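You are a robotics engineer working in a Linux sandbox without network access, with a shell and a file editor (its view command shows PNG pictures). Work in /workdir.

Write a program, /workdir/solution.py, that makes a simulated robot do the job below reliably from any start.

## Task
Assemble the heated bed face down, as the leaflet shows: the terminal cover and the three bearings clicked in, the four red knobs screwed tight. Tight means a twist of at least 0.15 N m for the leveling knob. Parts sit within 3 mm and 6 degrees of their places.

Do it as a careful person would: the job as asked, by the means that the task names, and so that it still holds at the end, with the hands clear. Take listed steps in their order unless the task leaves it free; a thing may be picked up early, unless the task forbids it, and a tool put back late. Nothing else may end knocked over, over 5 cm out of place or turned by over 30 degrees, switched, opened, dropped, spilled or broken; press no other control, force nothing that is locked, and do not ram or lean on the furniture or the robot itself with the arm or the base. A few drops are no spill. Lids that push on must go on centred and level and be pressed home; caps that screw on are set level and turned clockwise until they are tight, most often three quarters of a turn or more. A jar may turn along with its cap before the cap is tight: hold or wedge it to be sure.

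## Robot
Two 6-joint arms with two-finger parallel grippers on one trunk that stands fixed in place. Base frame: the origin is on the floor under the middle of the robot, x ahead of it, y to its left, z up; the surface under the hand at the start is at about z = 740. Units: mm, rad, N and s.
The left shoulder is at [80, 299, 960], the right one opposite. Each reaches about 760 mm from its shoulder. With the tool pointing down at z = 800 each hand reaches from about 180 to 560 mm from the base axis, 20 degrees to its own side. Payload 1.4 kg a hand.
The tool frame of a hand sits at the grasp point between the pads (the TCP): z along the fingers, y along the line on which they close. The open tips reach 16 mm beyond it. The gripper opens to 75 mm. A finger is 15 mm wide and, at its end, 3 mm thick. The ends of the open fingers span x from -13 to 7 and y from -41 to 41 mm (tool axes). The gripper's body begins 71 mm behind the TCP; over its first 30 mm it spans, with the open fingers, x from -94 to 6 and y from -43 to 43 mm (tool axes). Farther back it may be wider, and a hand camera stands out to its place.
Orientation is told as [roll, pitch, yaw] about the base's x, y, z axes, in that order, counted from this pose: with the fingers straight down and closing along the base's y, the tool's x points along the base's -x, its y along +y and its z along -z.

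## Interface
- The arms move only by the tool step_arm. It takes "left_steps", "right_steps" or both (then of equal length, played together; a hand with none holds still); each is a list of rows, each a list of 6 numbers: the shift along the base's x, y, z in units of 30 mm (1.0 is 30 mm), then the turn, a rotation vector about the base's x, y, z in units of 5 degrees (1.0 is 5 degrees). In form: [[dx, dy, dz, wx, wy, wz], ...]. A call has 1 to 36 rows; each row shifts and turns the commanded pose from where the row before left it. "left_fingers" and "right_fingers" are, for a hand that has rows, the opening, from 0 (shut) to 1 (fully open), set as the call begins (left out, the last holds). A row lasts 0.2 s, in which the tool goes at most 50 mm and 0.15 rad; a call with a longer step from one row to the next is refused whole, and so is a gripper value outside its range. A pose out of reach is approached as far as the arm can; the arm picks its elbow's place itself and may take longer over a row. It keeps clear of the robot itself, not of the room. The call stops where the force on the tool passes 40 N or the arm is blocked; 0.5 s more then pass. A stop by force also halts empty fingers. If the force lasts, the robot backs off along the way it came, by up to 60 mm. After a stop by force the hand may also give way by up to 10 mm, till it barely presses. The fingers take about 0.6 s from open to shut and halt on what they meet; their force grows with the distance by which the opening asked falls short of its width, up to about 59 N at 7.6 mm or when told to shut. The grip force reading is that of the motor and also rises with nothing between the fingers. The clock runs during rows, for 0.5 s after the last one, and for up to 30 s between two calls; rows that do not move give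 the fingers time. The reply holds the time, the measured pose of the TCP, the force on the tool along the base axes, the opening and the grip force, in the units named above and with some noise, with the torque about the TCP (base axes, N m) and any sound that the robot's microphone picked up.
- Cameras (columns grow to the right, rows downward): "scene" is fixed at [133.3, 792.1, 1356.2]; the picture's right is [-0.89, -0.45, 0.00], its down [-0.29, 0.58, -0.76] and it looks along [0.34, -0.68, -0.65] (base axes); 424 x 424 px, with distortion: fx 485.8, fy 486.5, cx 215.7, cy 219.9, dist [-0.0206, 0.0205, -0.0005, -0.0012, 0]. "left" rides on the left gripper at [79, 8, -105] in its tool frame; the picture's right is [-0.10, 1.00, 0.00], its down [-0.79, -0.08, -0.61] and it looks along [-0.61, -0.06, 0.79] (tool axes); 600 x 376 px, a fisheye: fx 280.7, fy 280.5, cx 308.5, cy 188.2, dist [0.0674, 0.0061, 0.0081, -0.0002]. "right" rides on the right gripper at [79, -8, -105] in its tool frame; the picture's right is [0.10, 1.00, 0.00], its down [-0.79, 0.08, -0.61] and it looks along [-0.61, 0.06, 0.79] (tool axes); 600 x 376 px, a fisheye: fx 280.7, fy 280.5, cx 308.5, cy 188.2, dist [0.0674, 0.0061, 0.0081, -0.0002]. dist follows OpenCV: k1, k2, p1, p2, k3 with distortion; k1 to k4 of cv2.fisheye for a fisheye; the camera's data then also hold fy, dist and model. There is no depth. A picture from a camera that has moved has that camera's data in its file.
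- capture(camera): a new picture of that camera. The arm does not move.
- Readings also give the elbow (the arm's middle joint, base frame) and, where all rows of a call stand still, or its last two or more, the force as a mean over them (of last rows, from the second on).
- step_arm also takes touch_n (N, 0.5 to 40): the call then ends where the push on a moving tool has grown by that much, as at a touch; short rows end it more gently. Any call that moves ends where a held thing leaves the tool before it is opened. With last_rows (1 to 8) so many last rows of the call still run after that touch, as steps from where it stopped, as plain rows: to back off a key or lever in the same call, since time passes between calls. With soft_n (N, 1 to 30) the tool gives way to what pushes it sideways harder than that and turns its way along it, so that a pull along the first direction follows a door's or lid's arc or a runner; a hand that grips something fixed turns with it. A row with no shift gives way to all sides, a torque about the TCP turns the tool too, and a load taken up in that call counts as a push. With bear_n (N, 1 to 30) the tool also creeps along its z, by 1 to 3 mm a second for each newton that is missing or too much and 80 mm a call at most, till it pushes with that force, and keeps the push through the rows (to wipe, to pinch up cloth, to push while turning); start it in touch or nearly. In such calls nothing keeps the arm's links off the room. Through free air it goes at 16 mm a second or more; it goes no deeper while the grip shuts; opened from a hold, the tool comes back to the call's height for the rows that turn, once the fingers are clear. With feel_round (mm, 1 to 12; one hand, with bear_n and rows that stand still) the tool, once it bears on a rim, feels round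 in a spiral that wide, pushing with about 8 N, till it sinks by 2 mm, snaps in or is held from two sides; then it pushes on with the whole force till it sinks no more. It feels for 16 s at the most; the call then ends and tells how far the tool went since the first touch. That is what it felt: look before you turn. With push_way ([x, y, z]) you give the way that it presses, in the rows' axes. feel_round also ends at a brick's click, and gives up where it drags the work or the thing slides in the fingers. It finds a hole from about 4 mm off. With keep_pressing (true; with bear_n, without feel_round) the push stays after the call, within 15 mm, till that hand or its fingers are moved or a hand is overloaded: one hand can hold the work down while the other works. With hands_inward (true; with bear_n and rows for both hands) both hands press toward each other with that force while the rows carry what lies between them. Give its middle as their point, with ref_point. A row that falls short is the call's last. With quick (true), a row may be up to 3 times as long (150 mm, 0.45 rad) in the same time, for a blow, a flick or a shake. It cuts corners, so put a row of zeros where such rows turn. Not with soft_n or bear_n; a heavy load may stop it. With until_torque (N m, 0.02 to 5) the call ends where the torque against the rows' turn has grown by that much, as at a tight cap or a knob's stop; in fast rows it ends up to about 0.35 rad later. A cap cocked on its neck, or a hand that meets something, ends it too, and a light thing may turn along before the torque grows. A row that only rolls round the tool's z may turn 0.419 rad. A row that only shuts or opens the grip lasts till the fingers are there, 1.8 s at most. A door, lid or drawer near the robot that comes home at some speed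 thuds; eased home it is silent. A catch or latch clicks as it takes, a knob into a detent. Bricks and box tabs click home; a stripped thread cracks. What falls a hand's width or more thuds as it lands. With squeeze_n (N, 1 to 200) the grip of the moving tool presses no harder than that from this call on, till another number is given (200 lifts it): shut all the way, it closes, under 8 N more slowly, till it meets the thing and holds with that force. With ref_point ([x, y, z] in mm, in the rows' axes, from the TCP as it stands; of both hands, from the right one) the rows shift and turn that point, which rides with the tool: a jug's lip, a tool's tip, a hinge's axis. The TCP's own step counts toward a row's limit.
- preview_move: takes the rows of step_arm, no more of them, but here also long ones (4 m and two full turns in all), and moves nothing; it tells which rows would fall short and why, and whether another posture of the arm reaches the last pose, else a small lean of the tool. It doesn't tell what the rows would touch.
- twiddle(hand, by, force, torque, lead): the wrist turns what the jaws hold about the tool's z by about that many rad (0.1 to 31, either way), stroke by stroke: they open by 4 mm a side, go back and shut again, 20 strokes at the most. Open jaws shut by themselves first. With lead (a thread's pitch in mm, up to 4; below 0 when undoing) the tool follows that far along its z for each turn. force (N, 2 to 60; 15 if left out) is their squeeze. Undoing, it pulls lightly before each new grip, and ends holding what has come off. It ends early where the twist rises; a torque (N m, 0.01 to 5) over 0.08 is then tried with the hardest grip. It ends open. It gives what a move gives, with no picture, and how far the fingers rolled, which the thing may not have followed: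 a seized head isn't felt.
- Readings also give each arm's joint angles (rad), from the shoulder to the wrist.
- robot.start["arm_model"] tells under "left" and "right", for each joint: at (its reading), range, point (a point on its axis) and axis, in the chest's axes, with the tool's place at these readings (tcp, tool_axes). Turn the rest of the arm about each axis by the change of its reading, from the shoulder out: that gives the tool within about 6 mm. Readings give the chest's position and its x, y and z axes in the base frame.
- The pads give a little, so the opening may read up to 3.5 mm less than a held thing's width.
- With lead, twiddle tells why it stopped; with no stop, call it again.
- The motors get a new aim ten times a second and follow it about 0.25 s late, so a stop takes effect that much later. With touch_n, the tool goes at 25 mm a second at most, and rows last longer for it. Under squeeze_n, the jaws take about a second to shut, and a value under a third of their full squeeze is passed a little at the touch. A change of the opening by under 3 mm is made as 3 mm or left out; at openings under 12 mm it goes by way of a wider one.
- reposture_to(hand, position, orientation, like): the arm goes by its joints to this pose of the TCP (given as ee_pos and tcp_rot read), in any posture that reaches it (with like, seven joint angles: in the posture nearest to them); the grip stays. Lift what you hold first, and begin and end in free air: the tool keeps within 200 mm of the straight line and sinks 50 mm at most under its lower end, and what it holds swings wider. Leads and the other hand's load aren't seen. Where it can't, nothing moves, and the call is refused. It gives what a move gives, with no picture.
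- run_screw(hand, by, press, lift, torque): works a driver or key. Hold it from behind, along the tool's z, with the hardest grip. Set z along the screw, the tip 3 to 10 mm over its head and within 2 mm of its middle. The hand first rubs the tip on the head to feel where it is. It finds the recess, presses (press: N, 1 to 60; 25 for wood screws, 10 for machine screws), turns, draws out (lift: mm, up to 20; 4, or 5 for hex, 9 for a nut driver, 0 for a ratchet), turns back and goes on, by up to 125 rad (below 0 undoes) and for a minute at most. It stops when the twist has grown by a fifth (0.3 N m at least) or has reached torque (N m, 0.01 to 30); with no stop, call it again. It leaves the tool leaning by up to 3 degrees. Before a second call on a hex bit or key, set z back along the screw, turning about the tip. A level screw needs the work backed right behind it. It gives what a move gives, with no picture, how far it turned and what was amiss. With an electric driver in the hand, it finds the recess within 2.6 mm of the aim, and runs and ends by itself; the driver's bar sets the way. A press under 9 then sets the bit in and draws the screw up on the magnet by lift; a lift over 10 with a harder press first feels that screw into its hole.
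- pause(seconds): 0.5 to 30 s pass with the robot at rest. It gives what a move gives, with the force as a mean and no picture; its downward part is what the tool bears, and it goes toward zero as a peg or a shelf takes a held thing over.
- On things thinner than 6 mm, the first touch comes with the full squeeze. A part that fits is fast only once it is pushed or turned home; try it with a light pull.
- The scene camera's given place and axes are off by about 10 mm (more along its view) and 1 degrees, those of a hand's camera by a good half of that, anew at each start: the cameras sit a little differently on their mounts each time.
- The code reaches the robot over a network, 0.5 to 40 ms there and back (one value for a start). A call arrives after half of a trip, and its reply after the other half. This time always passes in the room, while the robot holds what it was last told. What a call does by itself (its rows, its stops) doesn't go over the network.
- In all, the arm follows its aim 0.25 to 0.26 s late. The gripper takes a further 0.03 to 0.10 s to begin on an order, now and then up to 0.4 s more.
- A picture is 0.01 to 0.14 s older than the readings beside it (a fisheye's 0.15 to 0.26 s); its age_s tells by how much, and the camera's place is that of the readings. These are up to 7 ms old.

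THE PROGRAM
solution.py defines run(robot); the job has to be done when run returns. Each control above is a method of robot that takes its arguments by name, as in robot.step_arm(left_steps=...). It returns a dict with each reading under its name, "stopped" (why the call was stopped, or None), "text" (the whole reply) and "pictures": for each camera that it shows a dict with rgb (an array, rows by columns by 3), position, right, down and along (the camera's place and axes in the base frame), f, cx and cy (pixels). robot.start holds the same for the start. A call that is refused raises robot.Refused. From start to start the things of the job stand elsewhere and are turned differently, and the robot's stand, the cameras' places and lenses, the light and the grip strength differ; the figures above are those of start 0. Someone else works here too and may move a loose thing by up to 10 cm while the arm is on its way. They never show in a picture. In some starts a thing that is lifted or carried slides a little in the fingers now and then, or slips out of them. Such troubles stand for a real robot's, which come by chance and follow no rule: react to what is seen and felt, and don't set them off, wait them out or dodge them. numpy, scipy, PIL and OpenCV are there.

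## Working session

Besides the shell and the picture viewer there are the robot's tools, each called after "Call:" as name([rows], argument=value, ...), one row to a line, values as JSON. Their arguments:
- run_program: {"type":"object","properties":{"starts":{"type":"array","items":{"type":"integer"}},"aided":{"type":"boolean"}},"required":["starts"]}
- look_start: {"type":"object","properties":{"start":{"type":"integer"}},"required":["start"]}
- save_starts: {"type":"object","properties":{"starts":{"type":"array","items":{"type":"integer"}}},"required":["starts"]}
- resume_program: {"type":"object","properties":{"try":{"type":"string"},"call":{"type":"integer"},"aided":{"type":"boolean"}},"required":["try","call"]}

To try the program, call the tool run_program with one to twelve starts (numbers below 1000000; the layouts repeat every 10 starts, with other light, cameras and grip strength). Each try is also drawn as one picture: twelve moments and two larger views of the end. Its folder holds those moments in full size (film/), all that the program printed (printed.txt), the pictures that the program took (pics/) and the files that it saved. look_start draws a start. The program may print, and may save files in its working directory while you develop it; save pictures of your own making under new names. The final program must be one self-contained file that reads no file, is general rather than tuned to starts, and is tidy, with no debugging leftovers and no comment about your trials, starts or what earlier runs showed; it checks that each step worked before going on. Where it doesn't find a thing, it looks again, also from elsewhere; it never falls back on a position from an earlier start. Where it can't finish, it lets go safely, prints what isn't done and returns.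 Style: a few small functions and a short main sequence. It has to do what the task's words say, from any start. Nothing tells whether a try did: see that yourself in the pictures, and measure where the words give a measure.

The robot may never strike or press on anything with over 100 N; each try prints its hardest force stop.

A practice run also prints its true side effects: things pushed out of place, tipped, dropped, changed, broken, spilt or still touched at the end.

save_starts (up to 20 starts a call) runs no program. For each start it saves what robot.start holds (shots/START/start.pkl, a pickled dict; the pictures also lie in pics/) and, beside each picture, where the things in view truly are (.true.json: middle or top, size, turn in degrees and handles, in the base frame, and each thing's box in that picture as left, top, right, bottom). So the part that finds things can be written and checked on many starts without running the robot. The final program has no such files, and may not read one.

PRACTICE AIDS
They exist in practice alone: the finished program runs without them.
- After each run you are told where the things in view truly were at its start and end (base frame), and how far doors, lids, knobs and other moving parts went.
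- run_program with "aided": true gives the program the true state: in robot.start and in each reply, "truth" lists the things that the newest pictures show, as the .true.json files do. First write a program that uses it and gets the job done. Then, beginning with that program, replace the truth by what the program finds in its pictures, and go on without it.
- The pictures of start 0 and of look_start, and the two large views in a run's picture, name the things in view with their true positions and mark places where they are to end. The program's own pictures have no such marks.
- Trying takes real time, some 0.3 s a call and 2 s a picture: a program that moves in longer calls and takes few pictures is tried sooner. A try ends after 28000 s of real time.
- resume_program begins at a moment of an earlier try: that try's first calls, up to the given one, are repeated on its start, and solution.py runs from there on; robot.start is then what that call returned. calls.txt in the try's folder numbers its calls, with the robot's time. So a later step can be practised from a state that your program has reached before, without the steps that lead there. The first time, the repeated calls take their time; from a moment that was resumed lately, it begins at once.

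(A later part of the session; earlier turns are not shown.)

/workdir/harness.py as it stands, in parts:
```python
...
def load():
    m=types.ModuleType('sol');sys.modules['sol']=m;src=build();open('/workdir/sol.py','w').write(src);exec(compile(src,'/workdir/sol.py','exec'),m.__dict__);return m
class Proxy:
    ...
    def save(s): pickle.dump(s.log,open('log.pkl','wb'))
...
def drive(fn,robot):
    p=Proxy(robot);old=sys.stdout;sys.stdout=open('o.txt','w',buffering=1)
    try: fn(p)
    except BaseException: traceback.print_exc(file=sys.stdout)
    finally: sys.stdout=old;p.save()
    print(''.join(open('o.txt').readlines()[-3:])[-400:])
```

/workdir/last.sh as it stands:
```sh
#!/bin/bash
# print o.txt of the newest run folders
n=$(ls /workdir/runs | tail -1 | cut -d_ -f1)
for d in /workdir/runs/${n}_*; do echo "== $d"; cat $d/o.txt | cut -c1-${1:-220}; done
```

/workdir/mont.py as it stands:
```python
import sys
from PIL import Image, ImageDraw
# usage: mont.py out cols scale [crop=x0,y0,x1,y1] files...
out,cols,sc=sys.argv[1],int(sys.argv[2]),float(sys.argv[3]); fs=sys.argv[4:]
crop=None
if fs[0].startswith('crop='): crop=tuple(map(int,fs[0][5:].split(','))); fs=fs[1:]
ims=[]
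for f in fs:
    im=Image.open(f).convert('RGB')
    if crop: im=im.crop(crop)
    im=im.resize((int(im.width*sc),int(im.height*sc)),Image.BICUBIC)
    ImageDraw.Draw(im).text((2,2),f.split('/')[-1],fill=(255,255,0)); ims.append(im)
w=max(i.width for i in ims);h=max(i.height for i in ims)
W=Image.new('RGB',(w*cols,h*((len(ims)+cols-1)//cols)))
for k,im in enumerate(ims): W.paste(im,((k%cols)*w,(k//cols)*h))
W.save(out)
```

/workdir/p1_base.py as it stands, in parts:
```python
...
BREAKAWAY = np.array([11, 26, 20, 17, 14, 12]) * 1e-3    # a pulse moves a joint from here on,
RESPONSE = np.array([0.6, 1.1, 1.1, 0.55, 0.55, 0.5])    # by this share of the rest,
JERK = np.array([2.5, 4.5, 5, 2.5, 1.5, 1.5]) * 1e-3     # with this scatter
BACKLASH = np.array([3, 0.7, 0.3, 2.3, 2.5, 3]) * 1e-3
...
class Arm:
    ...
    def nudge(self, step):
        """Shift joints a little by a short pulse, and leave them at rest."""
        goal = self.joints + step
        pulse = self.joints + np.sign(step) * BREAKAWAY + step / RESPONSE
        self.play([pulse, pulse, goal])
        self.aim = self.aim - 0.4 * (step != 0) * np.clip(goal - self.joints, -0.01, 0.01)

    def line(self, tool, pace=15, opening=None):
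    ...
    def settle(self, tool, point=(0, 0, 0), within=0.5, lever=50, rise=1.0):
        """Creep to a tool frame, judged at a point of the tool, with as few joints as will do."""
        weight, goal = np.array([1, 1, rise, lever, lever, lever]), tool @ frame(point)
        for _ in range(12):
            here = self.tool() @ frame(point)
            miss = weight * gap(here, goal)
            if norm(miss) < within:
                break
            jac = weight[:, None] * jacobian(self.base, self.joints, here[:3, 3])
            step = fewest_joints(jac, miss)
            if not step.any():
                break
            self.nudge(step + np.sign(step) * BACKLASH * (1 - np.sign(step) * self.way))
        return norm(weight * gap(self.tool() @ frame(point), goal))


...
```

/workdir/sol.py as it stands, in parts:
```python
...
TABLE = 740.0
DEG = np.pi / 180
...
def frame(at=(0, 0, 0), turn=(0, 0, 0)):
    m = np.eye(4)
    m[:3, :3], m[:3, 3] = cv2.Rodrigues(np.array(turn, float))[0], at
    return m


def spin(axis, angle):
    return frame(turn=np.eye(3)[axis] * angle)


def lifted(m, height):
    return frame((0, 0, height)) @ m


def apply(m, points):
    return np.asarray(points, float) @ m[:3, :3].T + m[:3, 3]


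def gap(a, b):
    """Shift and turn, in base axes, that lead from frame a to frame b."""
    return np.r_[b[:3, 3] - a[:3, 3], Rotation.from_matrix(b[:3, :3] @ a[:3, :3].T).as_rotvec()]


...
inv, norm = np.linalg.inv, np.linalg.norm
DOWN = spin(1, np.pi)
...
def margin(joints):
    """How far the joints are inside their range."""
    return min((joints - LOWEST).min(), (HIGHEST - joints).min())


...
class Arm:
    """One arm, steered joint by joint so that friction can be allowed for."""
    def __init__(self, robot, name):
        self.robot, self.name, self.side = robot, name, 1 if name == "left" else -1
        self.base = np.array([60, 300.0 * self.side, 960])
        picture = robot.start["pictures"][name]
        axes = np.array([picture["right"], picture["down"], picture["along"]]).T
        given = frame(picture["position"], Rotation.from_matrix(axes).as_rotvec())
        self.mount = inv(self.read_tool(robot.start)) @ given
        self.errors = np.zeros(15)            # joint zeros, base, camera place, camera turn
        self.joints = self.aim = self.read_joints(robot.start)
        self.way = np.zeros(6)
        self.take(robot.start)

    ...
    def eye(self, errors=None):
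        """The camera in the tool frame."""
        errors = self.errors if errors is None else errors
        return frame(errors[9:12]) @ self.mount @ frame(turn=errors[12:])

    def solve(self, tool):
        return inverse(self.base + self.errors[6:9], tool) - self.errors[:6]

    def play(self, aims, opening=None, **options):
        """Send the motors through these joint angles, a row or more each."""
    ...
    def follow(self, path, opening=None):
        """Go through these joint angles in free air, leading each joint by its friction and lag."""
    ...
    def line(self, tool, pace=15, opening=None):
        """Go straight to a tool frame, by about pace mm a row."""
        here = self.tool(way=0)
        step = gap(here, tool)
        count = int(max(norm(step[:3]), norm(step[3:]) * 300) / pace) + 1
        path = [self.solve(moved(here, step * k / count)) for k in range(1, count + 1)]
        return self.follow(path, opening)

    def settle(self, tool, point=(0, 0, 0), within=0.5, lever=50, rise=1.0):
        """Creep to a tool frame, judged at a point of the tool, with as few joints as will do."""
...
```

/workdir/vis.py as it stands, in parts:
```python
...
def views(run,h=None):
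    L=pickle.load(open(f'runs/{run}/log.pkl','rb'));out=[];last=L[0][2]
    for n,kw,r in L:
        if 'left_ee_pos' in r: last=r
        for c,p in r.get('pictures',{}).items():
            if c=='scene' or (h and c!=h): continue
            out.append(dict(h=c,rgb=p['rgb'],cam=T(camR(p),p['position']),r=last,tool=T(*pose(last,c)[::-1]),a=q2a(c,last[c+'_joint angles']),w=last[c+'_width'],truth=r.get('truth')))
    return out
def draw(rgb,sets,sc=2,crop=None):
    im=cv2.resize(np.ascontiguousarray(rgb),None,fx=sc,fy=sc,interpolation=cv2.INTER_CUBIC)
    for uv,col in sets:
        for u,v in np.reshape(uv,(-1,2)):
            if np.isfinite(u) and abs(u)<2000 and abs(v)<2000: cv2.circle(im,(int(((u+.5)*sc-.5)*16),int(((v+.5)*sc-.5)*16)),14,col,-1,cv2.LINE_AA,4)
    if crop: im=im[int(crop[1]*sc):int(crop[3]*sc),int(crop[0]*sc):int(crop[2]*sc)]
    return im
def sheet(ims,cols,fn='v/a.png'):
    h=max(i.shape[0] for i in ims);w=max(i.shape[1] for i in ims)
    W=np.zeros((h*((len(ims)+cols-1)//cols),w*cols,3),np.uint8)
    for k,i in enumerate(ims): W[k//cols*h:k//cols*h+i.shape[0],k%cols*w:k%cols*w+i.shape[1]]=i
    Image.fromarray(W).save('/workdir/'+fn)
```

```bash
cd /workdir && python - <<'EOF'
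s=open('p1_base.py').read()
s=s.replace('RESPONSE = np.array([0.6, 1.1, 1.1, 0.55, 0.55, 0.5]) ','RESPONSE = np.array([0.8, 1.3, 1.3, 0.9, 0.85, 0.85])')
s=s.replace('''        self.aim = self.aim - 0.4 * (step != 0) * np.clip(goal - self.joints, -0.01, 0.01)
''','''        self.aim = self.aim - 0.002 * np.sign(step) * (self.went * step < 0.3 * step ** 2)
''')
s=s.replace('self.nudge(step + np.sign(step) * BACKLASH * (1 - np.sign(step) * self.way))','self.nudge(step + 0.5 * np.sign(step) * BACKLASH * (1 - np.sign(step) * self.way))')
open('p1_base.py','w').write(s)
EOF
```

```text
(no output)
```

Call:
run_program(starts=[0], aided=true)

```text
start 0: the program ran to its end; ended at 173 s after 125 calls; force stops 0; side effects: none; picture: runs/016_start0/film.png
truly, at the start (base frame, mm): heated bed middle [470.0, 100.0, 763.0], turned -90.0 degrees; silicone spacer middle [638.0, 140.0, 749.0], turned -167.0 degrees; silicone spacer middle [310.0, 474.0, 749.0], turned 56.0 degrees; silicone spacer middle [471.0, 228.0, 749.0], turned -121.0 degrees; silicone spacer middle [309.0, 434.0, 749.0], turned 115.0 degrees; bed carriage middle [441.0, -232.0, 752.0], turned -83.0 degrees; terminal cover middle [523.0, 428.0, 747.0], turned 69.0 degrees; linear bearing middle [402.0, 329.0, 747.0], turned -77.0 degrees; linear bearing middle [315.0, 232.0, 747.0], turned -21.0 degrees; linear bearing middle [602.0, 303.0, 747.0], turned -72.0 degrees; leveling knob middle [331.0, 20.0, 746.0], turned 42.0 degrees; leveling knob middle [534.0, -90.0, 746.0], turned 155.0 degrees; leveling knob middle [459.0, -67.0, 746.0], turned 168.0 degrees; leveling knob middle [296.0, -202.0, 746.0], turned -168.0 degrees; bearing rest middle [505.0, 310.0,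 748.0], turned -90.0 degrees
truly, at the end (base frame, mm): heated bed middle [470.0, 100.0, 763.0], turned -90.0 degrees; silicone spacer middle [638.0, 140.0, 749.0], turned -167.0 degrees; silicone spacer middle [310.0, 474.0, 749.0], turned 56.0 degrees; silicone spacer middle [471.0, 228.0, 749.0], turned -121.0 degrees; silicone spacer middle [309.0, 434.0, 749.0], turned 115.0 degrees; bed carriage middle [441.0, -232.0, 752.0], turned -83.0 degrees; terminal cover middle [523.0, 428.0, 747.0], turned 69.0 degrees; linear bearing middle [402.0, 329.0, 747.0], turned -77.0 degrees; linear bearing middle [315.0, 232.0, 747.0], turned -21.0 degrees; linear bearing middle [602.0, 303.0, 747.0], turned -72.0 degrees; leveling knob middle [331.0, 20.0, 746.0], turned 42.0 degrees; leveling knob middle [534.0, -90.0, 746.0], turned 155.0 degrees; leveling knob middle [459.0, -67.0, 746.0], turned 168.0 degrees; leveling knob middle [296.0, -202.0, 746.0], turned -168.0 degrees; bearing rest middle [505.0, 310.0, 748.0], turned -90.0 degrees; leaflet middle [786.0, 100.0, 873.0], turned -93.0 degrees
14 far [-0.8 -1.6  1.6] down [ 2.3 -1.4  0.7] settle [ 0.3 -0.2  0.5] [ 6.  2. -1.] 0.52 5 later [ 0. -0.  0.]
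     step [ 0  0  0 -9 13  0] went [-1  0  0 -9 16  1]
15 far [2.9 1.2 3.1] down [2.5 1.5 1. ] settle [-0.1  0.3  0.1] [-12.   5.  -3.] 0.72 1 later [0.  0.1 0. ]
```

```bash
cd /workdir && ./last.sh | tail -70
```

```text
2 far [-2.8 -1.5 -0.4] down [ 2.6 -2.4  0.7] settle [ 0.2 -0.4  0.2] [10. -1. -1.] 0.66 4 later [-0.  0. -0.]
     step [0 0 0 0 3 0] went [-2  0  0  0  5  0]
3 far [ 1.2 -0.2  2. ] down [-0.3  0.4  0.7] settle [-0.4  0.2  0.7] [-0. -3. -0.] 0.5 1 later [-0.   0.  -0.1]
     step [ 0  0  0  9 -8  2] went [ 0  0  0  6 -3  0]
     step [ 0  0  0  5 -6  2] went [ 1 -1  1  9 -2  1]
     step [ 0  0  0 -6 -5  2] went [  1   1  -1 -14  -3  -1]
     step [ 0  0  0  9 -4  2] went [ 2 -1  1  8 -1  4]
     step [ 0  4  0  0 -4 -5] went [-1  3 -1  0 -3 -5]
4 far [-2.7 -0.5 -3.6] down [-2.  -0.5 -1.1] settle [-0.5 -0.1 -0.6] [ 8. -8. -2.] 0.76 5 later [-0. -0. -0.]
     step [ 0  0  0 -7  5  0] went [ 0  0  0 -4  7  0]
     step [ 0  0  0 -4  0  0] went [ 0  0  0 -3  0  0]
5 far [ 2.9 -0.2  2.8] down [ 1.9  0.  -0. ] settle [ 0.3 -0.1 -0.6] [-2.  6. -3.] 0.52 2 later [0. 0. 0.]
     step [ 0  0  0  0 -6 -5] went [ 0 -1  0  0 -5 -4]
     step [ 0  0  0  0 -4 -3] went [-2  0  0  0 -2 -2]
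6 far [-1.9  0.8 -2.5] down [-0.4 -0.5 -0.9] settle [-0.3 -0.  -1. ] [ 1. -1. -0.] 0.47 2 later [ 0. -0.  0.]
     step [ 0  0  0 -4  0 -1] went [ 2  0  0 -9 -1 -1]
     step [ 0  0  0  6 -1 -2] went [ 1 -1  0  2 -4  0]
     step [0 0 0 6 0 0] went [0 0 0 0 0 0]
     step [ 0  0  0  5 -2 -3] went [-1  0  0  7 -3 -7]
     step [0 0 0 0 4 7] went [0 0 0 0 1 2]
     step [0 0 0 0 4 5] went [0 0 0 0 1 0]
     step [0 0 0 0 0 4] went [ 1  1 -1  0 -2  0]
     step [0 0 0 0 0 4] went [ 1 -1  1  0  0  1]
     step [0 0 0 0 0 4] went [-1  0  0  0  0  8]
     step [0 0 0 0 4 0] went [-1  1 -1  0  5  0]
     step [0 0 0 2 0 0] went [ 0  0  0  5 -1 -1]
     step [ 0  0  0 -5  0 -4] went [ 0 -1  0  0  0  0]
7 far [ 1.4 -1.3  0.2] down [ 1.  -0.2  1.7] settle [ 0.5 -0.1  1. ] [5. 1. 1.] 0.68 12 later [-0.  0. -0.]
     step [ 0  4  0  0 11 -3] went [-1  2  1  0 12 -3]
8 far [-2.1  2.9  0.2] down [-0.1  2.2 -1.4] settle [ 0.   0.2 -0.9] [-8.  1.  2.] 0.56 1 later [0. 0. 0.]
     step [  0   5   0  -4 -10   0] went [ 1  5 -1  0 -5  0]
     step [ 0  0  0 -2 -8  0] went [-1 -1  1 -5  0  0]
     step [ 0  0  0  5 -7  0] went [ 1  0  0  0 -2  0]
     step [ 0  0  0  5 -6  0] went [ 0  0  0  0 -4  0]
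     step [ 0  0  0  5 -3  0] went [0 0 0 1 0 0]
     step [ 0  0  0  5 -3  0] went [ 0  0  0  0 -3  0]
     step [ 0  0  0  6  0 -5] went [ 1  0  0  3  0 -4]
9 far [ 3.5 -3.1  1.2] down [-0.5 -1.4 -2.2] settle [-0.4 -0.  -0.7] [ 8. -6.  3.] 0.69 7 later [-0.  0. -0.]
     step [ 0  0  0 -9  4  4] went [ 0  0  0 -3  2  1]
     step [ 0  0  0 -5  2  0] went [ 0  0  0 -2  2 -1]
     step [ 0  0  0 -4  0  4] went [ 0 -1  0 -3 -1  5]
10 far [-2.2  2.4 -1.1] down [ 2.2 -0.3  1.1] settle [0.2 0.1 0.3] [-1. -1.  0.] 0.22 3 later [ 0. -0.  0.]
     step [ 0  0  0 -7  9 -5] went [ 0  0  0 -1  4 -2]
     step [ 0  0  0 -5  7 -3] went [ 0  0  0 -1  3  0]
     step [ 0  0  0 -5  4 -3] went [ 1  0  0 -4  0 -6]
     step [0 0 0 0 4 5] went [ 0  0 -1  1  1  0]
     step [0 0 0 0 3 5] went [0 0 0 0 2 3]
11 far [-0.   1.6  0.7] down [1.9 1.2 0.3] settle [ 0.3  0.2 -0.3] [-7. -1. -0.] 0.5 5 later [-0.2  0.  -0.1]
     step [ 0  0  0 -3  8 -2] went [  1   0   0 -10   6  -1]
     step [ 0  0  0 11  2 -2] went [ 0  0  0  7 -1  1]
     step [ 0  0  0  5  2 -2] went [ 1  0  0  2  4 -5]
     step [ 0  0  0  4 -4  5] went [ 2  0  0  1 -1  0]
     step [ 0  0  0  3 -4  5] went [ 0  0  0  2 -5  2]
12 far [-2.1  1.7 -1.5] down [ 1.   1.3 -0.1] settle [-0.1 -0.1 -0.3] [-4.  1.  2.] 0.31 5 later [-0.  -0.1 -0. ]
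     step [  0   4   0 -11 -18   0] went [  0   2  -1 -12 -18   0]
     step [0 0 0 6 0 0] went [0 0 0 0 0 1]
     step [0 0 0 5 0 2] went [-1  0  0  0  0  0]
     step [0 0 0 5 0 0] went [0 0 0 0 0 0]
     step [ 0  0  0  5  0 -4] went [0 0 0 2 0 0]
     step [ 0  0  0  4  0 -4] went [ 0  0  0  0  0 -5]
     step [0 0 0 4 0 0] went [0 0 0 3 0 0]
13 far [-0.4 -3.3 -0.4] down [ 1.1 -3.7 -1. ] settle [ 0.  -0.1 -1. ] [11.  2.  5.] 0.74 7 later [0. 0. 0.]
     step [  0   0   0 -10  -5   3] went [ -1   0   0 -12  -2   1]
     step [0 0 0 4 0 3] went [0 0 0 9 0 6]
     step [ 0  0  0 -5  0 -5] went [-1  0  0 -2  1 -3]
     step [ 0  0  0 -4  0 -4] went [ 0  0  0 -1  0 -3]
     step [ 0  0  0  0  0 -2] went [ 1  0  0  0 -1 -3]
14 far [-0.8 -1.6  1.6] down [ 2.3 -1.4  0.7] settle [ 0.3 -0.2  0.5] [ 6.  2. -1.] 0.52 5 later [ 0. -0.  0.]
     step [ 0  0  0 -9 13  0] went [-1  0  0 -9 16  1]
15 far [2.9 1.2 3.1] down [2.5 1.5 1. ] settle [-0.1  0.3  0.1] [-12.   5.  -3.] 0.72 1 later [0.  0.1 0. ]
```

```bash
cd /workdir && python - <<'EOF'
from vis import *
V=views('007_start27','left')
print([(i,v['w']) for i,v in enumerate(V) if v['w']<74])
ims=[]
for v in [V[5]]+[v for v in V if v['w']<74][:3]:
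    im=draw(v['rgb'],[],1.5,crop=(100,130,520,376)).copy()
    for x in range(100,520,20): cv2.line(im,(int((x-100)*1.5),0),(int((x-100)*1.5),400),(0,255,255) if x%100==0 else (0,110,110),1)
    for y in range(140,376,20): cv2.line(im,(0,int((y-130)*1.5)),(700,int((y-130)*1.5)),(0,255,255) if y%100==0 else (0,110,110),1)
    ims.append(np.clip(im*1.3,0,255).astype(np.uint8))
sheet(ims,2)
EOF
```

```text
[(37, 0.0), (39, 0.0), (40, 0.0), (41, 0.0)]
```

View /workdir/v/a.png

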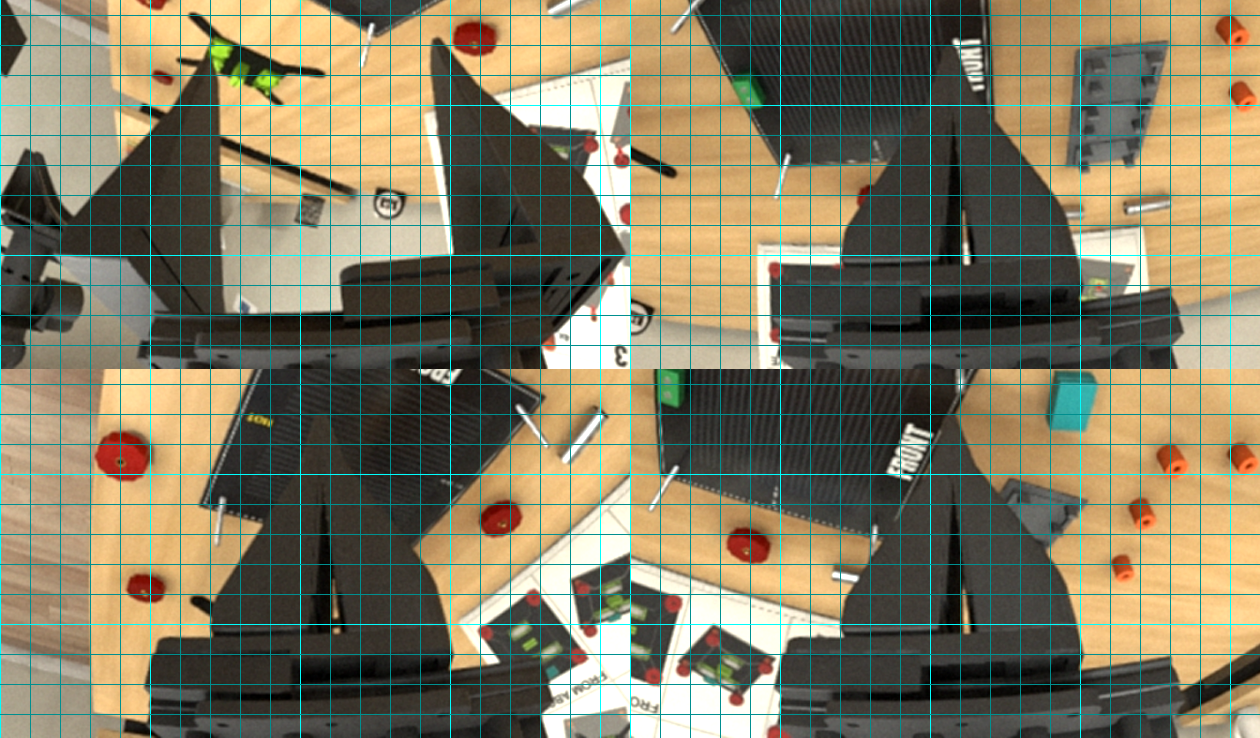

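```bash
cd /workdir && cat > p2_vision.py <<'EOF'
# ---------------------------------------------------------------- pictures

FINGER = np.array([(5, 0, 16), (5, 3.5, 16), (-3, 0, 16), (-13, 0, 0), (7, 8, -15), (7, 22, -42),
                   (7, 24, -62), (7, 0, -62), (-60, 0, -62)], float)
TIPS = np.array([(4.1, -40.45, 16), (4.1, 40.45, 16)])
TINTS = {"dull": (-1, 0, 1), "bright": (0, 0, 1), "red": (1, -1.3, 0),
         "teal": (-1, 1, 0), "lime": (-0.5, 1, -0.5)}


class View:
    """A picture of a hand camera, with the arm's state when it was taken."""

    def __init__(self, arm):
        picture = arm.robot.capture(camera=arm.name)["pictures"][arm.name]
        self.rgb = picture["rgb"].astype(np.float32)
        self.focal = np.array([picture["f"], picture["fy"]])
        self.centre, self.dist = np.array([picture["cx"], picture["cy"]]), picture["dist"]
        self.arm, self.joints, self.way, self.width = arm, arm.joints, arm.way, arm.width
        self.refresh()

    def refresh(self):
        """Place the camera by the arm's calibration, and mark what the gripper hides."""
        self.tool = self.arm.tool(self.joints, self.way)
        self.camera = self.tool @ self.arm.eye()
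        hidden = np.zeros(self.rgb.shape[:2], np.uint8)
        for side in (-1, 1):
            finger = (FINGER + (0, self.width / 2, 0)) * (1, side, 1)
            corners = self.project(apply(inv(self.arm.eye()), finger))
            cv2.fillConvexPoly(hidden, cv2.convexHull(corners.round().astype(np.int32)), 1)
        hidden[int(corners[6, 1]) - 12:, 100:520] = 1
        self.hidden = cv2.dilate(hidden, np.ones((7, 7), np.uint8))
        self.hidden[[0, 1, 2, -3, -2, -1]] = self.hidden[:, [0, 1, 2, -3, -2, -1]] = 1

    def bend(self, angle):
        return angle * np.polyval([*self.dist[::-1], 1], angle ** 2)

    def project(self, points):
        """Pixels of points in the camera's frame."""
        radius = norm(points[..., :2], axis=-1, keepdims=True) + 1e-9
        return self.focal * points[..., :2] / radius * self.bend(np.arctan2(radius, points[..., 2:])) + self.centre

    def pixels(self, points):
        return self.project(apply(inv(self.camera), points))

    def on_plane(self, pixels, height):
        """Where the lines of sight through these pixels cross a level plane."""
        flat = (np.asarray(pixels, float) - self.centre) / self.focal
        radius = norm(flat, axis=-1, keepdims=True) + 1e-9
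        angles = np.linspace(0, 1.4, 500)
        angle = np.interp(radius, self.bend(angles), angles)
        rays = np.concatenate([flat / radius * np.sin(angle), np.cos(angle)], -1) @ self.camera[:3, :3].T
        return self.camera[:3, 3] + rays * (height - self.camera[2, 3]) / np.minimum(rays[..., 2:], -1e-3)

    def colours(self, pixels):
        return sample(self.rgb, pixels)

    def free(self, pixels):
        return sample(self.hidden.astype(np.float32), pixels) < 0.01


def sample(image, pixels):
    spots = np.asarray(pixels, np.float32).reshape(-1, 2)
    padded = np.resize(spots, (len(spots) // 512 + 1, 512, 2))
    values = cv2.remap(image, padded, None, cv2.INTER_LINEAR, borderMode=cv2.BORDER_REPLICATE)
    return values.reshape(-1, *image.shape[2:])[:len(spots)].reshape(*np.shape(pixels)[:-1], *image.shape[2:])


def fingertips(view):
    """Pixels of the two open fingertips, or None where they don't stand out against the table."""
    tips = []
    for column in (228, 382):
        window = view.rgb[120:205, column - 28:column + 28, 0]
        dark, light = np.percentile(window, 3), np.median(window[:8])
        cover = np.clip((light - window) / max(light - dark, 1) * 1.6 - 0.3, 0, 1)
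        width = cover.sum(1)
        row = int(np.argmax(width > 3))
        if light - dark < 60 or not 12 < row < 70 or width[:row - 3].max() > 1.5 or width[row + 5] > 13:
            return None
        below = cover[row + 1:row + 4].sum(0)
        tips.append((column - 28 + below @ np.arange(56) / below.sum(),
                     120 + row - (width[row] - 3) / (width[row] - width[row - 1])))
    return np.array(tips)


# ---------------------------------------------------------------- outlines
# An outline is a list of (segments, tint). Seen from the camera, each segment has
# the side that is stronger in that tint on its left; a "line" is a thin white line.

def ring(radius, height, count=24, at=(0, 0)):
    angles = np.arange(count) * 2 * np.pi / count
    return np.c_[at[0] + radius * np.cos(angles), at[1] + radius * np.sin(angles), np.full(count, height)]


def cylinder(radius, low, high, count=24, at=(0, 0)):
    return np.vstack([ring(radius, low, count, at), ring(radius, high, count, at)])


def block(length, width, low, high, at=(0, 0)):
    return np.array(list(itertools.product((at[0] - length / 2, at[0] + length / 2),
                                           (at[1] - width / 2, at[1] + width / 2), (low, high))), float)


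def loop(corners):
    return np.stack([corners, np.roll(corners, -1, 0)], 1)


def silhouette(corners, eye):
    """The rim of a convex body."""
    along = corners.mean(0) - eye
    right = np.cross(along, (0.3, 0.1, 1))
    axes = np.array([right / norm(right), np.cross(right, along) / norm(right) / norm(along)])
    flat = (corners - eye) @ axes.T / ((corners - eye) @ along)[:, None]
    return loop(corners[ConvexHull(flat).vertices])


def plate(corners, thickness, eye):
    """The rim of a flat plate: its lower edge where its side is in view, else its upper edge."""
    segments = loop(np.c_[corners, np.full(len(corners), thickness)])
    outward = np.cross(segments[:, 1] - segments[:, 0], (0, 0, 1))
    segments[((eye - segments[:, 0]) * outward).sum(1) > 0, :, 2] = 0
    return segments


def edge_points(view, seen, segments, spacing):
    """Points along segments, and their pixels and outward normals; seen is the thing in the camera."""
    ends = view.project(apply(seen, segments))
    reach = np.r_[0, np.cumsum(np.minimum(norm(ends[:, 1] - ends[:, 0], axis=1), 300) + 1e-6)]
    place = np.interp(np.arange(spacing / 2, reach[-1], spacing), reach, np.arange(len(reach)))
    start, run = segments[place.astype(int), 0], np.diff(segments, axis=1)[place.astype(int), 0]
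    points = start + run * (place % 1)[:, None]
    pixels = view.project(apply(seen, points))
    ahead = view.project(apply(seen, points + run * 0.01)) - pixels
    return points, pixels, ahead[:, ::-1] * (-1, 1) / (norm(ahead, axis=1, keepdims=True) + 1e-12)


def find_edges(view, pixels, normals, tint, reach):
    """How far along its normal each edge lies, and how strong it is."""
    steps = np.arange(-reach - 2, reach + 2.01, 0.5)
    spots = pixels[:, None] + steps[:, None] * normals[:, None]
    across = normals[:, None, ::-1] * (1, -1)
    profile = sum(view.colours(spots + k * across) for k in (-1, 0, 1)) @ TINTS.get(tint, TINTS["bright"]) / 3
    if tint == "line":
        strength = 2 * (profile[:, 3:-3] - np.maximum(profile[:, :-6], profile[:, 6:]))
    else:
        strength = profile[:, 1:-5] - profile[:, 5:-1]
    strength = strength * view.free(spots[:, 3:-3])
    steps, rows = steps[3:-3], np.arange(len(pixels))
    best = np.argmax((strength * (1 - 0.3 * (steps / (reach + 0.5)) ** 2))[:, 1:-1], 1) + 1
    before, peak, after = (strength[rows, best + k] for k in (-1, 0, 1))
    fine = np.clip(0.5 * (before - after) / np.minimum(before - 2 * peak + after, -1e-6), -1, 1)
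    return steps[best] + 0.5 * fine, peak * ((before != 0) & (after != 0))


def fit(view, outline, guess, spread, reach):
    """Fit an outline to a picture, from a guess that is good to spread (in the thing's own axes).

    Returns the thing's frame and the share of its visible outline that was found.
    """
    start, shift, share = inv(view.camera) @ guess, np.zeros(6), 0
    spread, probe = np.array(spread, float), np.repeat([0.1, 0.001], 3)
    reaches = [reach * 0.7 ** k for k in range(12) if reach * 0.7 ** k > 2.2] + [2, 2, 2]
    for reach in np.ceil(reaches):
        seen, found, visible = start @ frame(shift[:3], shift[3:]), [], 0
        for segments, tint in outline(inv(seen)[:3, 3]):
            points, pixels, normals = edge_points(view, seen, segments, 2 if reach < 4 else 4)
            free = view.free(pixels)
            if free.any() and (reach < 3 or tint not in ("line", "bright")):
                offset, strength = find_edges(view, pixels[free], normals[free], tint, reach)
                found.append(np.c_[points[free], pixels[free] + offset[:, None] * normals[free],
                                   normals[free]][strength > 16])
                visible += free.sum()
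        found = np.vstack(found + [np.zeros((0, 7))])
        if len(found) < 8:
            return guess, 0

        def misses(x):
            pixels = view.project(apply(start @ frame(x[:3], x[3:]), found[:, :3]))
            return ((pixels - found[:, 3:5]) * found[:, 5:]).sum(1)

        for scale in (reach / 2, reach / 3, reach / 5):
            miss = misses(shift)
            jac = np.array([misses(shift + step) - miss for step in np.diag(probe)]).T / probe
            weight = 1 / (1 + (miss / scale) ** 2) / max(reach / 2, 1) ** 2
            shift -= np.linalg.solve(jac.T * weight @ jac + np.diag(spread ** -2.0),
                                     jac.T * weight @ miss + shift / spread ** 2)
        share = (abs(misses(shift)) < 0.9).sum() / max(visible, 20)
    return guess @ frame(shift[:3], shift[3:]), share
EOF
cat > p3_things.py <<'EOF'
# ---------------------------------------------------------------- the things
# Each thing's frame lies in the middle of its underside, as it stands on the table.

CORNERS = np.array([(1, 1), (-1, 1), (-1, -1), (1, -1)], float)
SCREWS, SCREW_TOP, BED_TOP = 75.33 * CORNERS, 46.0, 1.8


def bed_outline(eye):
    return [(plate(90 * CORNERS, BED_TOP, eye), "dull"),
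            (loop(np.c_[86.55 * CORNERS, np.full(4, BED_TOP)]), "line")]
EOF
cat > p4_calib.py <<'EOF'
# ---------------------------------------------------------------- calibration

ERROR_SPREAD = np.r_[0.02, 0.02, 0.02, 0.05, 0.05, 0.05, 10, 10, 4, 4, 4, 4, 0.008, 0.008, 0.008]


def level(x, y, yaw=0.0, height=0.0):
    return frame((x, y, TABLE + height), (0, 0, yaw))


def adjust(arm, sightings, tips, bed):
    """Fit the arm's errors to views of the bed and the fingertips; returns where the bed lies."""
    def misses(x):
        errors, place = x[:15] * ERROR_SPREAD, bed @ frame((x[15], x[16], 0), (0, 0, x[17] / 100))
        rows = [x[:15], x[15:] / 30]
        for view, seen in sightings:
            found = arm.tool(view.joints, view.way, errors) @ arm.eye(errors) @ seen
            rows.append(gap(place, found) / np.repeat([0.7, 0.004], 3))
        if tips is not None:
            rows.append((sightings[0][0].project(apply(inv(arm.eye(errors)), TIPS)) - tips).ravel() / 0.4)
        return np.concatenate(rows)

    x = least_squares(misses, np.r_[arm.errors / ERROR_SPREAD, 0, 0, 0], loss="soft_l1", f_scale=2, xtol=1e-3).x
    arm.errors = x[:15] * ERROR_SPREAD
    arm.misses = misses(x)[18:]
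    return bed @ frame((x[15], x[16], 0), (0, 0, x[17] / 100))


def aimed(arm, spot, distance, tilt, roll, lean=0.0, row=-0.3):
    """A tool frame from which the camera sees the spot at that distance, clear of the fingers."""
    out = spot[:2] - arm.base[:2]
    turn = spin(2, np.arctan2(out[1], out[0])) @ spin(1, -tilt) @ spin(0, lean) @ spin(2, roll) @ DOWN
    sight = apply(arm.eye(), distance * np.array([0, np.sin(row), np.cos(row)]))
    return frame(spot) @ turn @ frame(-sight)


def calibrate(arm, bed):
    """Look at the bed from many sides to learn where the arm truly is."""
    sightings, tips, scatter = [], [], np.random.default_rng(0)
    for roll in np.array([0, -25, -60, -100, -80, -40, 10, 50, 80, 100, 60, 20]) * DEG * arm.side:
        for _ in range(60):
            tool = aimed(arm, bed[:3, 3], scatter.uniform(230, 340), scatter.uniform(0, 0.7), roll,
                         scatter.uniform(-0.35, 0.35), scatter.uniform(-0.35, -0.15))
            if margin(arm.solve(tool)) > 0.05 and min(tool[2, 3], (tool @ arm.eye())[2, 3] - 30) > TABLE + 85:
                break
        else:
            continue
        arm.follow(np.linspace(arm.joints, arm.solve(tool), 8)[1:])
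        view = View(arm)
        found, share = fit(view, bed_outline, bed, (30, 30, 15, 0.08, 0.08, 0.15), 14 if sightings[2:] else 40)
        print('   roll', round(roll / DEG), 'share', round(share, 2), 'off', gap(bed, found))
        tips += [tip for tip in [fingertips(view)] if tip is not None]
        if share > 0.5:
            sightings.append((view, inv(view.camera) @ found))
            bed = adjust(arm, sightings, np.median(tips, 0) if tips else None, bed)
    print(arm.name, len(tips), 'errors', arm.errors * 1000, 'rms', np.sqrt((arm.misses[:-4].reshape(-1, 6) ** 2).mean(0)), arm.misses[-4:])
    return bed
EOF
cat > dbg.py <<'EOF'
import numpy as np,cv2,pickle
from PIL import Image
import sol as S
N=[0]
def overlay(view,items,name=None,crop=None,sc=2,mask=False):
    """items: (outline,pose)"""
    im=np.clip(view.rgb,0,255).astype(np.uint8)
    if mask: im=np.where(view.hidden[...,None]>0,im//2+np.uint8([0,0,100]),im)
    im=cv2.resize(im,None,fx=sc,fy=sc,interpolation=cv2.INTER_CUBIC);allp=[]
    for outline,pose in items:
        seen=S.inv(view.camera)@pose
        for seg,t in outline(S.inv(seen)[:3,3]):
            P,uv,n=S.edge_points(view,seen,seg,3);allp.append(uv)
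            for (u,v),f in zip(uv,view.free(uv)):
                if abs(u)<2000 and abs(v)<2000: cv2.circle(im,(int(((u+.5)*sc-.5)*16),int(((v+.5)*sc-.5)*16)),12,(0,255,255) if f else (255,0,255),-1,cv2.LINE_AA,4)
    if crop=='auto':
        c=np.vstack(allp).mean(0);c=np.clip(c,[50,50],[550,326]);crop=(c[0]-50,c[1]-50,c[0]+50,c[1]+50)
    if crop: im=im[int(crop[1])*sc:int(crop[3])*sc,int(crop[0])*sc:int(crop[2])*sc]
    if name: N[0]+=1;Image.fromarray(im).save('d%03d_%s.png'%(N[0],name))
    return im
def truth(robot,name):
    return [S.level(t['centre'][0],t['centre'][1],t['yaw']*S.DEG) for t in robot.truth if t['name']==name]
def tprint(robot,*names):
    for t in robot.truth:
        if any(n in t['name'] for n in names): print('   T',t['name'],t['centre'],t['yaw'],t['tilt'],t['foot_top_z'])
def force(a):
    r=a.reply;return r[a.name+'_wrist_force'],r[a.name+'_torque'],r[a.name+'_width'],r[a.name+'_finger_force'],r['stopped']
def extra(r):
    keep=[l for l in r['text'].split('\n') if not l.startswith(('left_','right_','chest','t:','left joints allow','right joints allow'))]
    return ' | '.join(keep)
EOF
cat > solution.py <<'EOF'
import sys
sys.path.insert(0,'/workdir')
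import harness,pickle
S=harness.load()
from sol import *
from dbg import *
def main(robot):
    bed=truth(robot,'heated bed')[0]
    A={n:Arm(robot,n) for n in('left','right')}
    park=lambda a:a.line(frame((230,a.side*400,930))@DOWN,40)
    for a in A.values(): park(a)
    for a in A.values():
        b=calibrate(a,bed);print(gap(bed,b))
        v=View(a);overlay(v,[(bed_outline,b)],'bed',mask=True,sc=1)
        park(a)
    a=A['left']
    # press on the table with shut fingers
    t=frame((330,330,765))@DOWN
    a.line(lifted(t,40),30,opening=0);v=View(a);overlay(v,[],'shut',mask=True,sc=1)
    a.line(t,10);a.settle(t)
    for d in (4,8,12,16,20,26,32,40,50,60,70):
        c=a.solve(lifted(t,-d));a.play([c]*5)
        print('depth',d,a.tool()[:3,3],(a.aim-a.joints)*1000,force(a),a.reply.get('left_mean force'))
    a.play([a.joints]*2);a.line(lifted(t,15),10);a.settle(lifted(t,15))
    # touch stop
    r=a.play([a.solve(lifted(t,-k)) for k in range(-12,40,4)],touch_n=5);print('touch',a.tool()[:3,3],force(a),extra(r));j=a.joints
    for k in range(2):
        a.play([a.aim]*3);print('  hold',a.tool()[:3,3],force(a))
    for k in range(6):
        a.play([a.solve(lifted(a.tool(a.aim,0),5))]*3);print('  up',a.tool()[:3,3],(a.aim-a.joints)*1000,force(a))
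    # camera collision
    t=frame((600,200,765),(0,0,-.15));t=frame((560,470,790),(0,0,.33))@spin(1,-60*DEG)@DOWN
    a.line(frame((400,400,880))@DOWN,30);a.line(lifted(t,90),30)
    for z in range(30,-25,-6):
        a.line(lifted(t,z),5);print('tilt',z,a.tool()[:3,3],(a.tool()@a.eye())[:3,3],gap(a.tool(),lifted(t,z))[:3],force(a))
        if gap(a.tool(),lifted(t,z))[2]<-8: break
    a.line(lifted(t,90),30)
def run(robot): harness.drive(main,robot)
EOF
```

```text
(no output)
```

Call:
run_program(starts=[0], aided=true)

```text
start 0: the program ran to its end; ended at 43 s after 26 calls; force stops 0; side effects: none; picture: runs/017_start0/film.png
truly, at the start (base frame, mm): heated bed middle [470.0, 100.0, 763.0], turned -90.0 degrees; silicone spacer middle [638.0, 140.0, 749.0], turned -167.0 degrees; silicone spacer middle [310.0, 474.0, 749.0], turned 56.0 degrees; silicone spacer middle [471.0, 228.0, 749.0], turned -121.0 degrees; silicone spacer middle [309.0, 434.0, 749.0], turned 115.0 degrees; bed carriage middle [441.0, -232.0, 752.0], turned -83.0 degrees; terminal cover middle [523.0, 428.0, 747.0], turned 69.0 degrees; linear bearing middle [402.0, 329.0, 747.0], turned -77.0 degrees; linear bearing middle [315.0, 232.0, 747.0], turned -21.0 degrees; linear bearing middle [602.0, 303.0, 747.0], turned -72.0 degrees; leveling knob middle [331.0, 20.0, 746.0], turned 42.0 degrees; leveling knob middle [534.0, -90.0, 746.0], turned 155.0 degrees; leveling knob middle [459.0, -67.0, 746.0], turned 168.0 degrees; leveling knob middle [296.0, -202.0, 746.0], turned -168.0 degrees; bearing rest middle [505.0, 310.0, 748.0], turned -90.0 degrees
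truly, at the end (base frame, mm): heated bed middle [470.0, 100.0, 763.0], turned -90.0 degrees; silicone spacer middle [638.0, 140.0, 749.0], turned -167.0 degrees; silicone spacer middle [310.0, 474.0, 749.0], turned 56.0 degrees; silicone spacer middle [471.0, 228.0, 749.0], turned -121.0 degrees; silicone spacer middle [309.0, 434.0, 749.0], turned 115.0 degrees; bed carriage middle [441.0, -232.0, 752.0], turned -83.0 degrees; terminal cover middle [523.0, 428.0, 747.0], turned 69.0 degrees; linear bearing middle [402.0, 329.0, 747.0], turned -77.0 degrees; linear bearing middle [315.0, 232.0, 747.0], turned -21.0 degrees; linear bearing middle [602.0, 303.0, 747.0], turned -72.0 degrees; leveling knob middle [331.0, 20.0, 746.0], turned 42.0 degrees; leveling knob middle [534.0, -90.0, 746.0], turned 155.0 degrees; leveling knob middle [459.0, -67.0, 746.0], turned 168.0 degrees; leveling knob middle [296.0, -202.0, 746.0], turned -168.0 degrees; bearing rest middle [505.0, 310.0, 748.0], turned -90.0 degrees; leaflet middle [786.0, 100.0, 873.0], turned -93.0 degrees
    print(arm.name, len(tips), 'errors', arm.errors * 1000, 'rms', np.sqrt((arm.misses[:-4].reshape(-1, 6) ** 2).mean(0)), arm.misses[-4:])
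                                                                            ~~~~~~~~~~~~~~~~~~~~~~~^^^^^^^
ValueError: cannot reshape array of size 68 into shape (6)
```

```bash
cd /workdir && ./last.sh; python mont.py v/a.png 3 1 $(ls -d runs/* | tail -1)/d*.png
```

```text
== /workdir/runs/017_start0
   roll 0 share 0.9 off [ -6.468 -10.056   3.811  -0.046   0.039   0.019]
   roll -25 share 0.76 off [ 2.218 -1.026 -3.544  0.001  0.003  0.003]
   roll -60 share 0.84 off [-0.867  2.673  0.326 -0.01   0.004 -0.003]
   roll -100 share 0.89 off [-2.164 -0.415 -1.34   0.001 -0.004 -0.004]
   roll -80 share 0.96 off [ 0.3    2.585  0.144 -0.005  0.001 -0.001]
   roll -40 share 0.93 off [-0.941  0.461 -1.298  0.003  0.006 -0.001]
   roll 10 share 0.85 off [ 1.046 -0.747 -0.005  0.005  0.    -0.001]
   roll 50 share 0.82 off [ 1.038 -1.271  0.672  0.    -0.002 -0.003]
   roll 80 share 0.82 off [0.629 0.738 0.155 0.001 0.001 0.002]
   roll 100 share 0.95 off [ 1.315 -0.624  0.347  0.002 -0.005 -0.004]
   roll 60 share 0.84 off [ 0.089  0.16  -0.689 -0.001  0.004  0.003]
   roll 20 share 0.85 off [ 1.935 -0.476  0.893 -0.005 -0.003  0.006]
Traceback (most recent call last):
  File "/workdir/harness.py", line 22, in drive
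    try: fn(p)
         ~~^^^
  File "solution.py", line 13, in main
    b=calibrate(a,bed);print(gap(bed,b))
  File "/workdir/sol.py", line 499, in calibrate
    print(arm.name, len(tips), 'errors', arm.errors * 1000, 'rms', np.sqrt((arm.misses[:-4].reshape(-1, 6) ** 2).mean(0)), arm.misses[-4:])
                                                                            ~~~~~~~~~~~~~~~~~~~~~~~^^^^^^^
ValueError: cannot reshape array of size 68 into shape (6)Traceback (most recent call last):
  File "/workdir/mont.py", line 9, in <module>
    im=Image.open(f).convert('RGB')
       ~~~~~~~~~~^^^
    fp = builtins.open(filename, "rb")
FileNotFoundError: [Errno 2] No such file or directory: 'runs/017_start0/d*.png'
```

```bash
cd /workdir && ls runs/017_start0/pics | head -12; python - <<'EOF'
import harness;S=harness.load()
import numpy as np,glob,types
from PIL import Image
for f in sorted(glob.glob('runs/017_start0/pics/*left.png'))[:5]:
    rgb=np.array(Image.open(f)).astype(np.float32)
    for column in (228, 382):
        window = rgb[120:205, column - 28:column + 28, 0]
        dark, light = np.percentile(window, 3), np.median(window[:8])
        cover = np.clip((light - window) / max(light - dark, 1) * 1.6 - 0.3, 0, 1)
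        width = cover.sum(1);row = int(np.argmax(width > 3))
        print(f[-12:],dark,light,row,width[max(0,row-6):row+7].round(1))
EOF
python mont.py v/a.png 4 .6 runs/017_start0/pics/*left.png
```

```text
000_left.json
000_left.png
000_right.json
000_right.png
000_scene.json
000_scene.png
005_left.json
005_left.png
008_left.json
008_left.png
010_left.json
010_left.png
000_left.png 41.0 208.0 0 [6.1 6.1 6.3 6.1 6.  6.4 6.8]
000_left.png 53.0 197.0 29 [ 0.   0.   0.   0.   0.   0.3  3.8  6.1  7.2  8.   8.8  9.8 11. ]
005_left.png 49.770004 199.0 0 [23.2 21.4 18.9 16.5 15.7 15.3 14. ]
005_left.png 30.0 32.0 0 [15.5 16.5 17.  22.  18.  18.  18. ]
008_left.png 51.0 190.0 0 [10.8 11.2  9.1  7.9  8.5 11.6 18.1]
008_left.png 53.0 208.0 0 [18.7 17.8 16.9 15.8 14.7 14.  13.3]
010_left.png 44.0 183.0 0 [16.5 16.5 13.5 10.3 11.4 16.8 20.8]
010_left.png 64.0 217.0 0 [9.5 9.6 9.9 9.6 9.6 9.6 9.5]
013_left.png 59.0 126.5 0 [8.5 8.5 8.9 9.  8.5 8.4 8.6]
013_left.png 52.0 204.0 0 [26.9 25.7 24.6 23.6 22.8 22.2 21.1]
```

View /workdir/v/a.png

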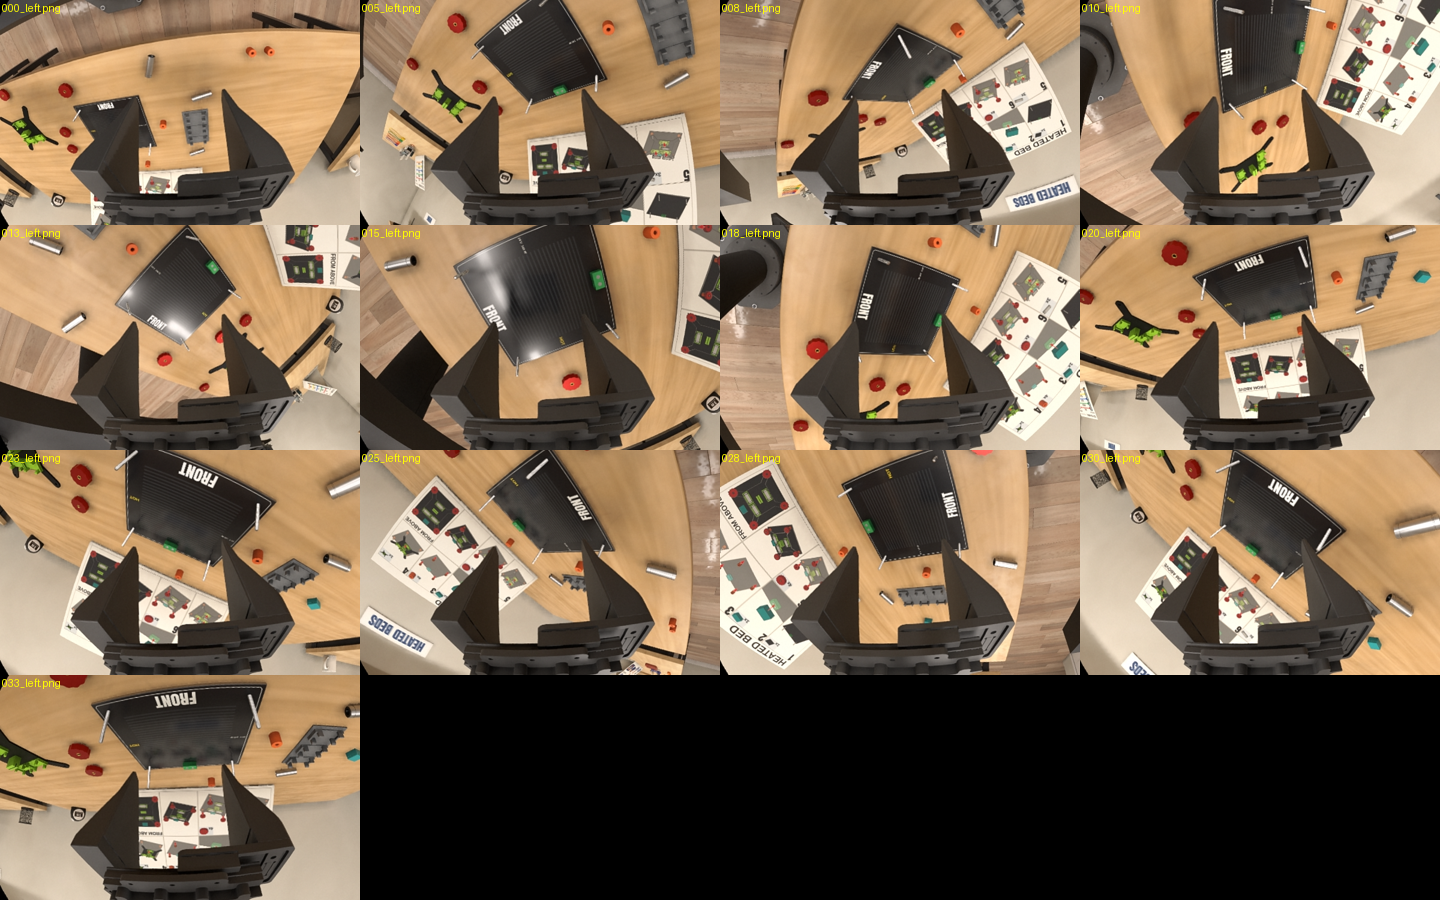

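```bash
cd /workdir && python - <<'EOF'
import numpy as np,json,cv2
from PIL import Image
ims=[]
for i in range(20):
  row=[]
  for h in('left','right'):
    rgb=np.array(Image.open(f'shots/{i}/pics/000_{h}.png')).astype(float)
    if h=='left' and i>=10: ims.append(cv2.resize(rgb,None,fx=.6,fy=.6,interpolation=cv2.INTER_AREA).astype(np.uint8))
    w=rgb[90:150,100:500].reshape(-1,3);s=(w[:,0]-w[:,2])/w.sum(1).clip(1);w=w[(s>.1)&(s<.3)&(w[:,0]>110)]
    f=np.median(rgb[240:280,180:215].reshape(-1,3),0)
    row.append(f'{np.median(w,0)} {np.percentile((w[:,0]-w[:,2])/w.sum(1),[5,50,95]).round(2)} fing {f}')
  print(i,*row)
import vis;vis.sheet(ims,4)
EOF
```

```text
0 [213. 166. 112.] [0.18 0.21 0.22] fing [53. 44. 34.] [186. 149. 101.] [0.16 0.19 0.22] fing [55. 49. 42.]
1 [169. 140. 100.] [0.15 0.17 0.19] fing [42. 40. 37.] [191. 158. 112.] [0.15 0.17 0.19] fing [46. 41. 33.]
2 [157. 126.  89.] [0.16 0.18 0.2 ] fing [52. 49. 48.] [167. 135.  97.] [0.16 0.18 0.19] fing [45. 41. 37.]
3 [181. 147. 106.] [0.16 0.17 0.21] fing [56. 55. 55.] [175. 142. 101.] [0.16 0.18 0.21] fing [46. 41. 36.]
4 [185. 150. 106.] [0.16 0.18 0.2 ] fing [46. 41. 35.] [205. 151.  99.] [0.21 0.23 0.25] fing [63. 51. 41.]
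5 [213. 171. 117.] [0.17 0.19 0.21] fing [56. 51. 45.] [191. 148.  98.] [0.19 0.21 0.23] fing [48. 40. 30.]
6 [160. 135.  96.] [0.13 0.16 0.18] fing [46. 48. 49.] [184. 150. 101.] [0.17 0.19 0.21] fing [47. 41. 33.]
7 [195. 179. 133.] [0.1  0.12 0.14] fing [57. 64. 66.] [212. 161. 105.] [0.18 0.22 0.24] fing [59. 48. 38.]
8 [227. 188. 135.] [0.15 0.17 0.19] fing [61. 59. 55.] [195. 166. 119.] [0.13 0.16 0.18] fing [47. 44. 38.]
9 [203. 160. 107.] [0.19 0.2  0.22] fing [64. 60. 55.] [236. 193. 135.] [0.17 0.18 0.19] fing [64. 57. 47.]
10 [215. 168. 109.] [0.2  0.22 0.23] fing [58. 53. 46.] [190. 145.  93.] [0.2  0.23 0.25] fing [55. 46. 36.]
11 [180. 145.  96.] [0.18 0.2  0.23] fing [63.  60.5 54. ] [210. 161. 104.] [0.2  0.22 0.25] fing [59. 49. 38.]
12 [178. 146. 106.] [0.14 0.17 0.18] fing [52. 49. 48.] [219. 180. 130.] [0.15 0.17 0.19] fing [63. 58. 52.]
13 [147. 112.  79.] [0.16 0.21 0.24] fing [58. 47. 36.] [178. 139.  92.] [0.17 0.21 0.25] fing [59. 52. 41.]
14 [178. 143. 100.] [0.16 0.18 0.2 ] fing [45. 41. 38.] [221. 177. 124.] [0.16 0.18 0.2 ] fing [68. 64. 61.]
15 [154. 120.  83.] [0.18 0.2  0.21] fing [40. 37. 33.] [178. 140.  97.] [0.18 0.19 0.21] fing [45. 38. 30.]
16 [190. 149. 102.] [0.18 0.2  0.21] fing [55. 50. 46.] [203. 162. 112.] [0.16 0.19 0.21] fing [54. 51. 49.]
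17 [207. 161. 107.] [0.19 0.21 0.23] fing [57. 49. 41.] [201. 166. 116.] [0.15 0.18 0.19] fing [55. 51. 44.]
18 [143. 123.  90.] [0.12 0.15 0.17] fing [34. 32. 29.] [171. 144. 106.] [0.13 0.15 0.18] fing [43.5 42.  40. ]
19 [187. 150. 101.] [0.17 0.19 0.21] fing [58. 54. 48.] [196. 157. 107.] [0.16 0.19 0.21] fing [51. 45. 37.]
```

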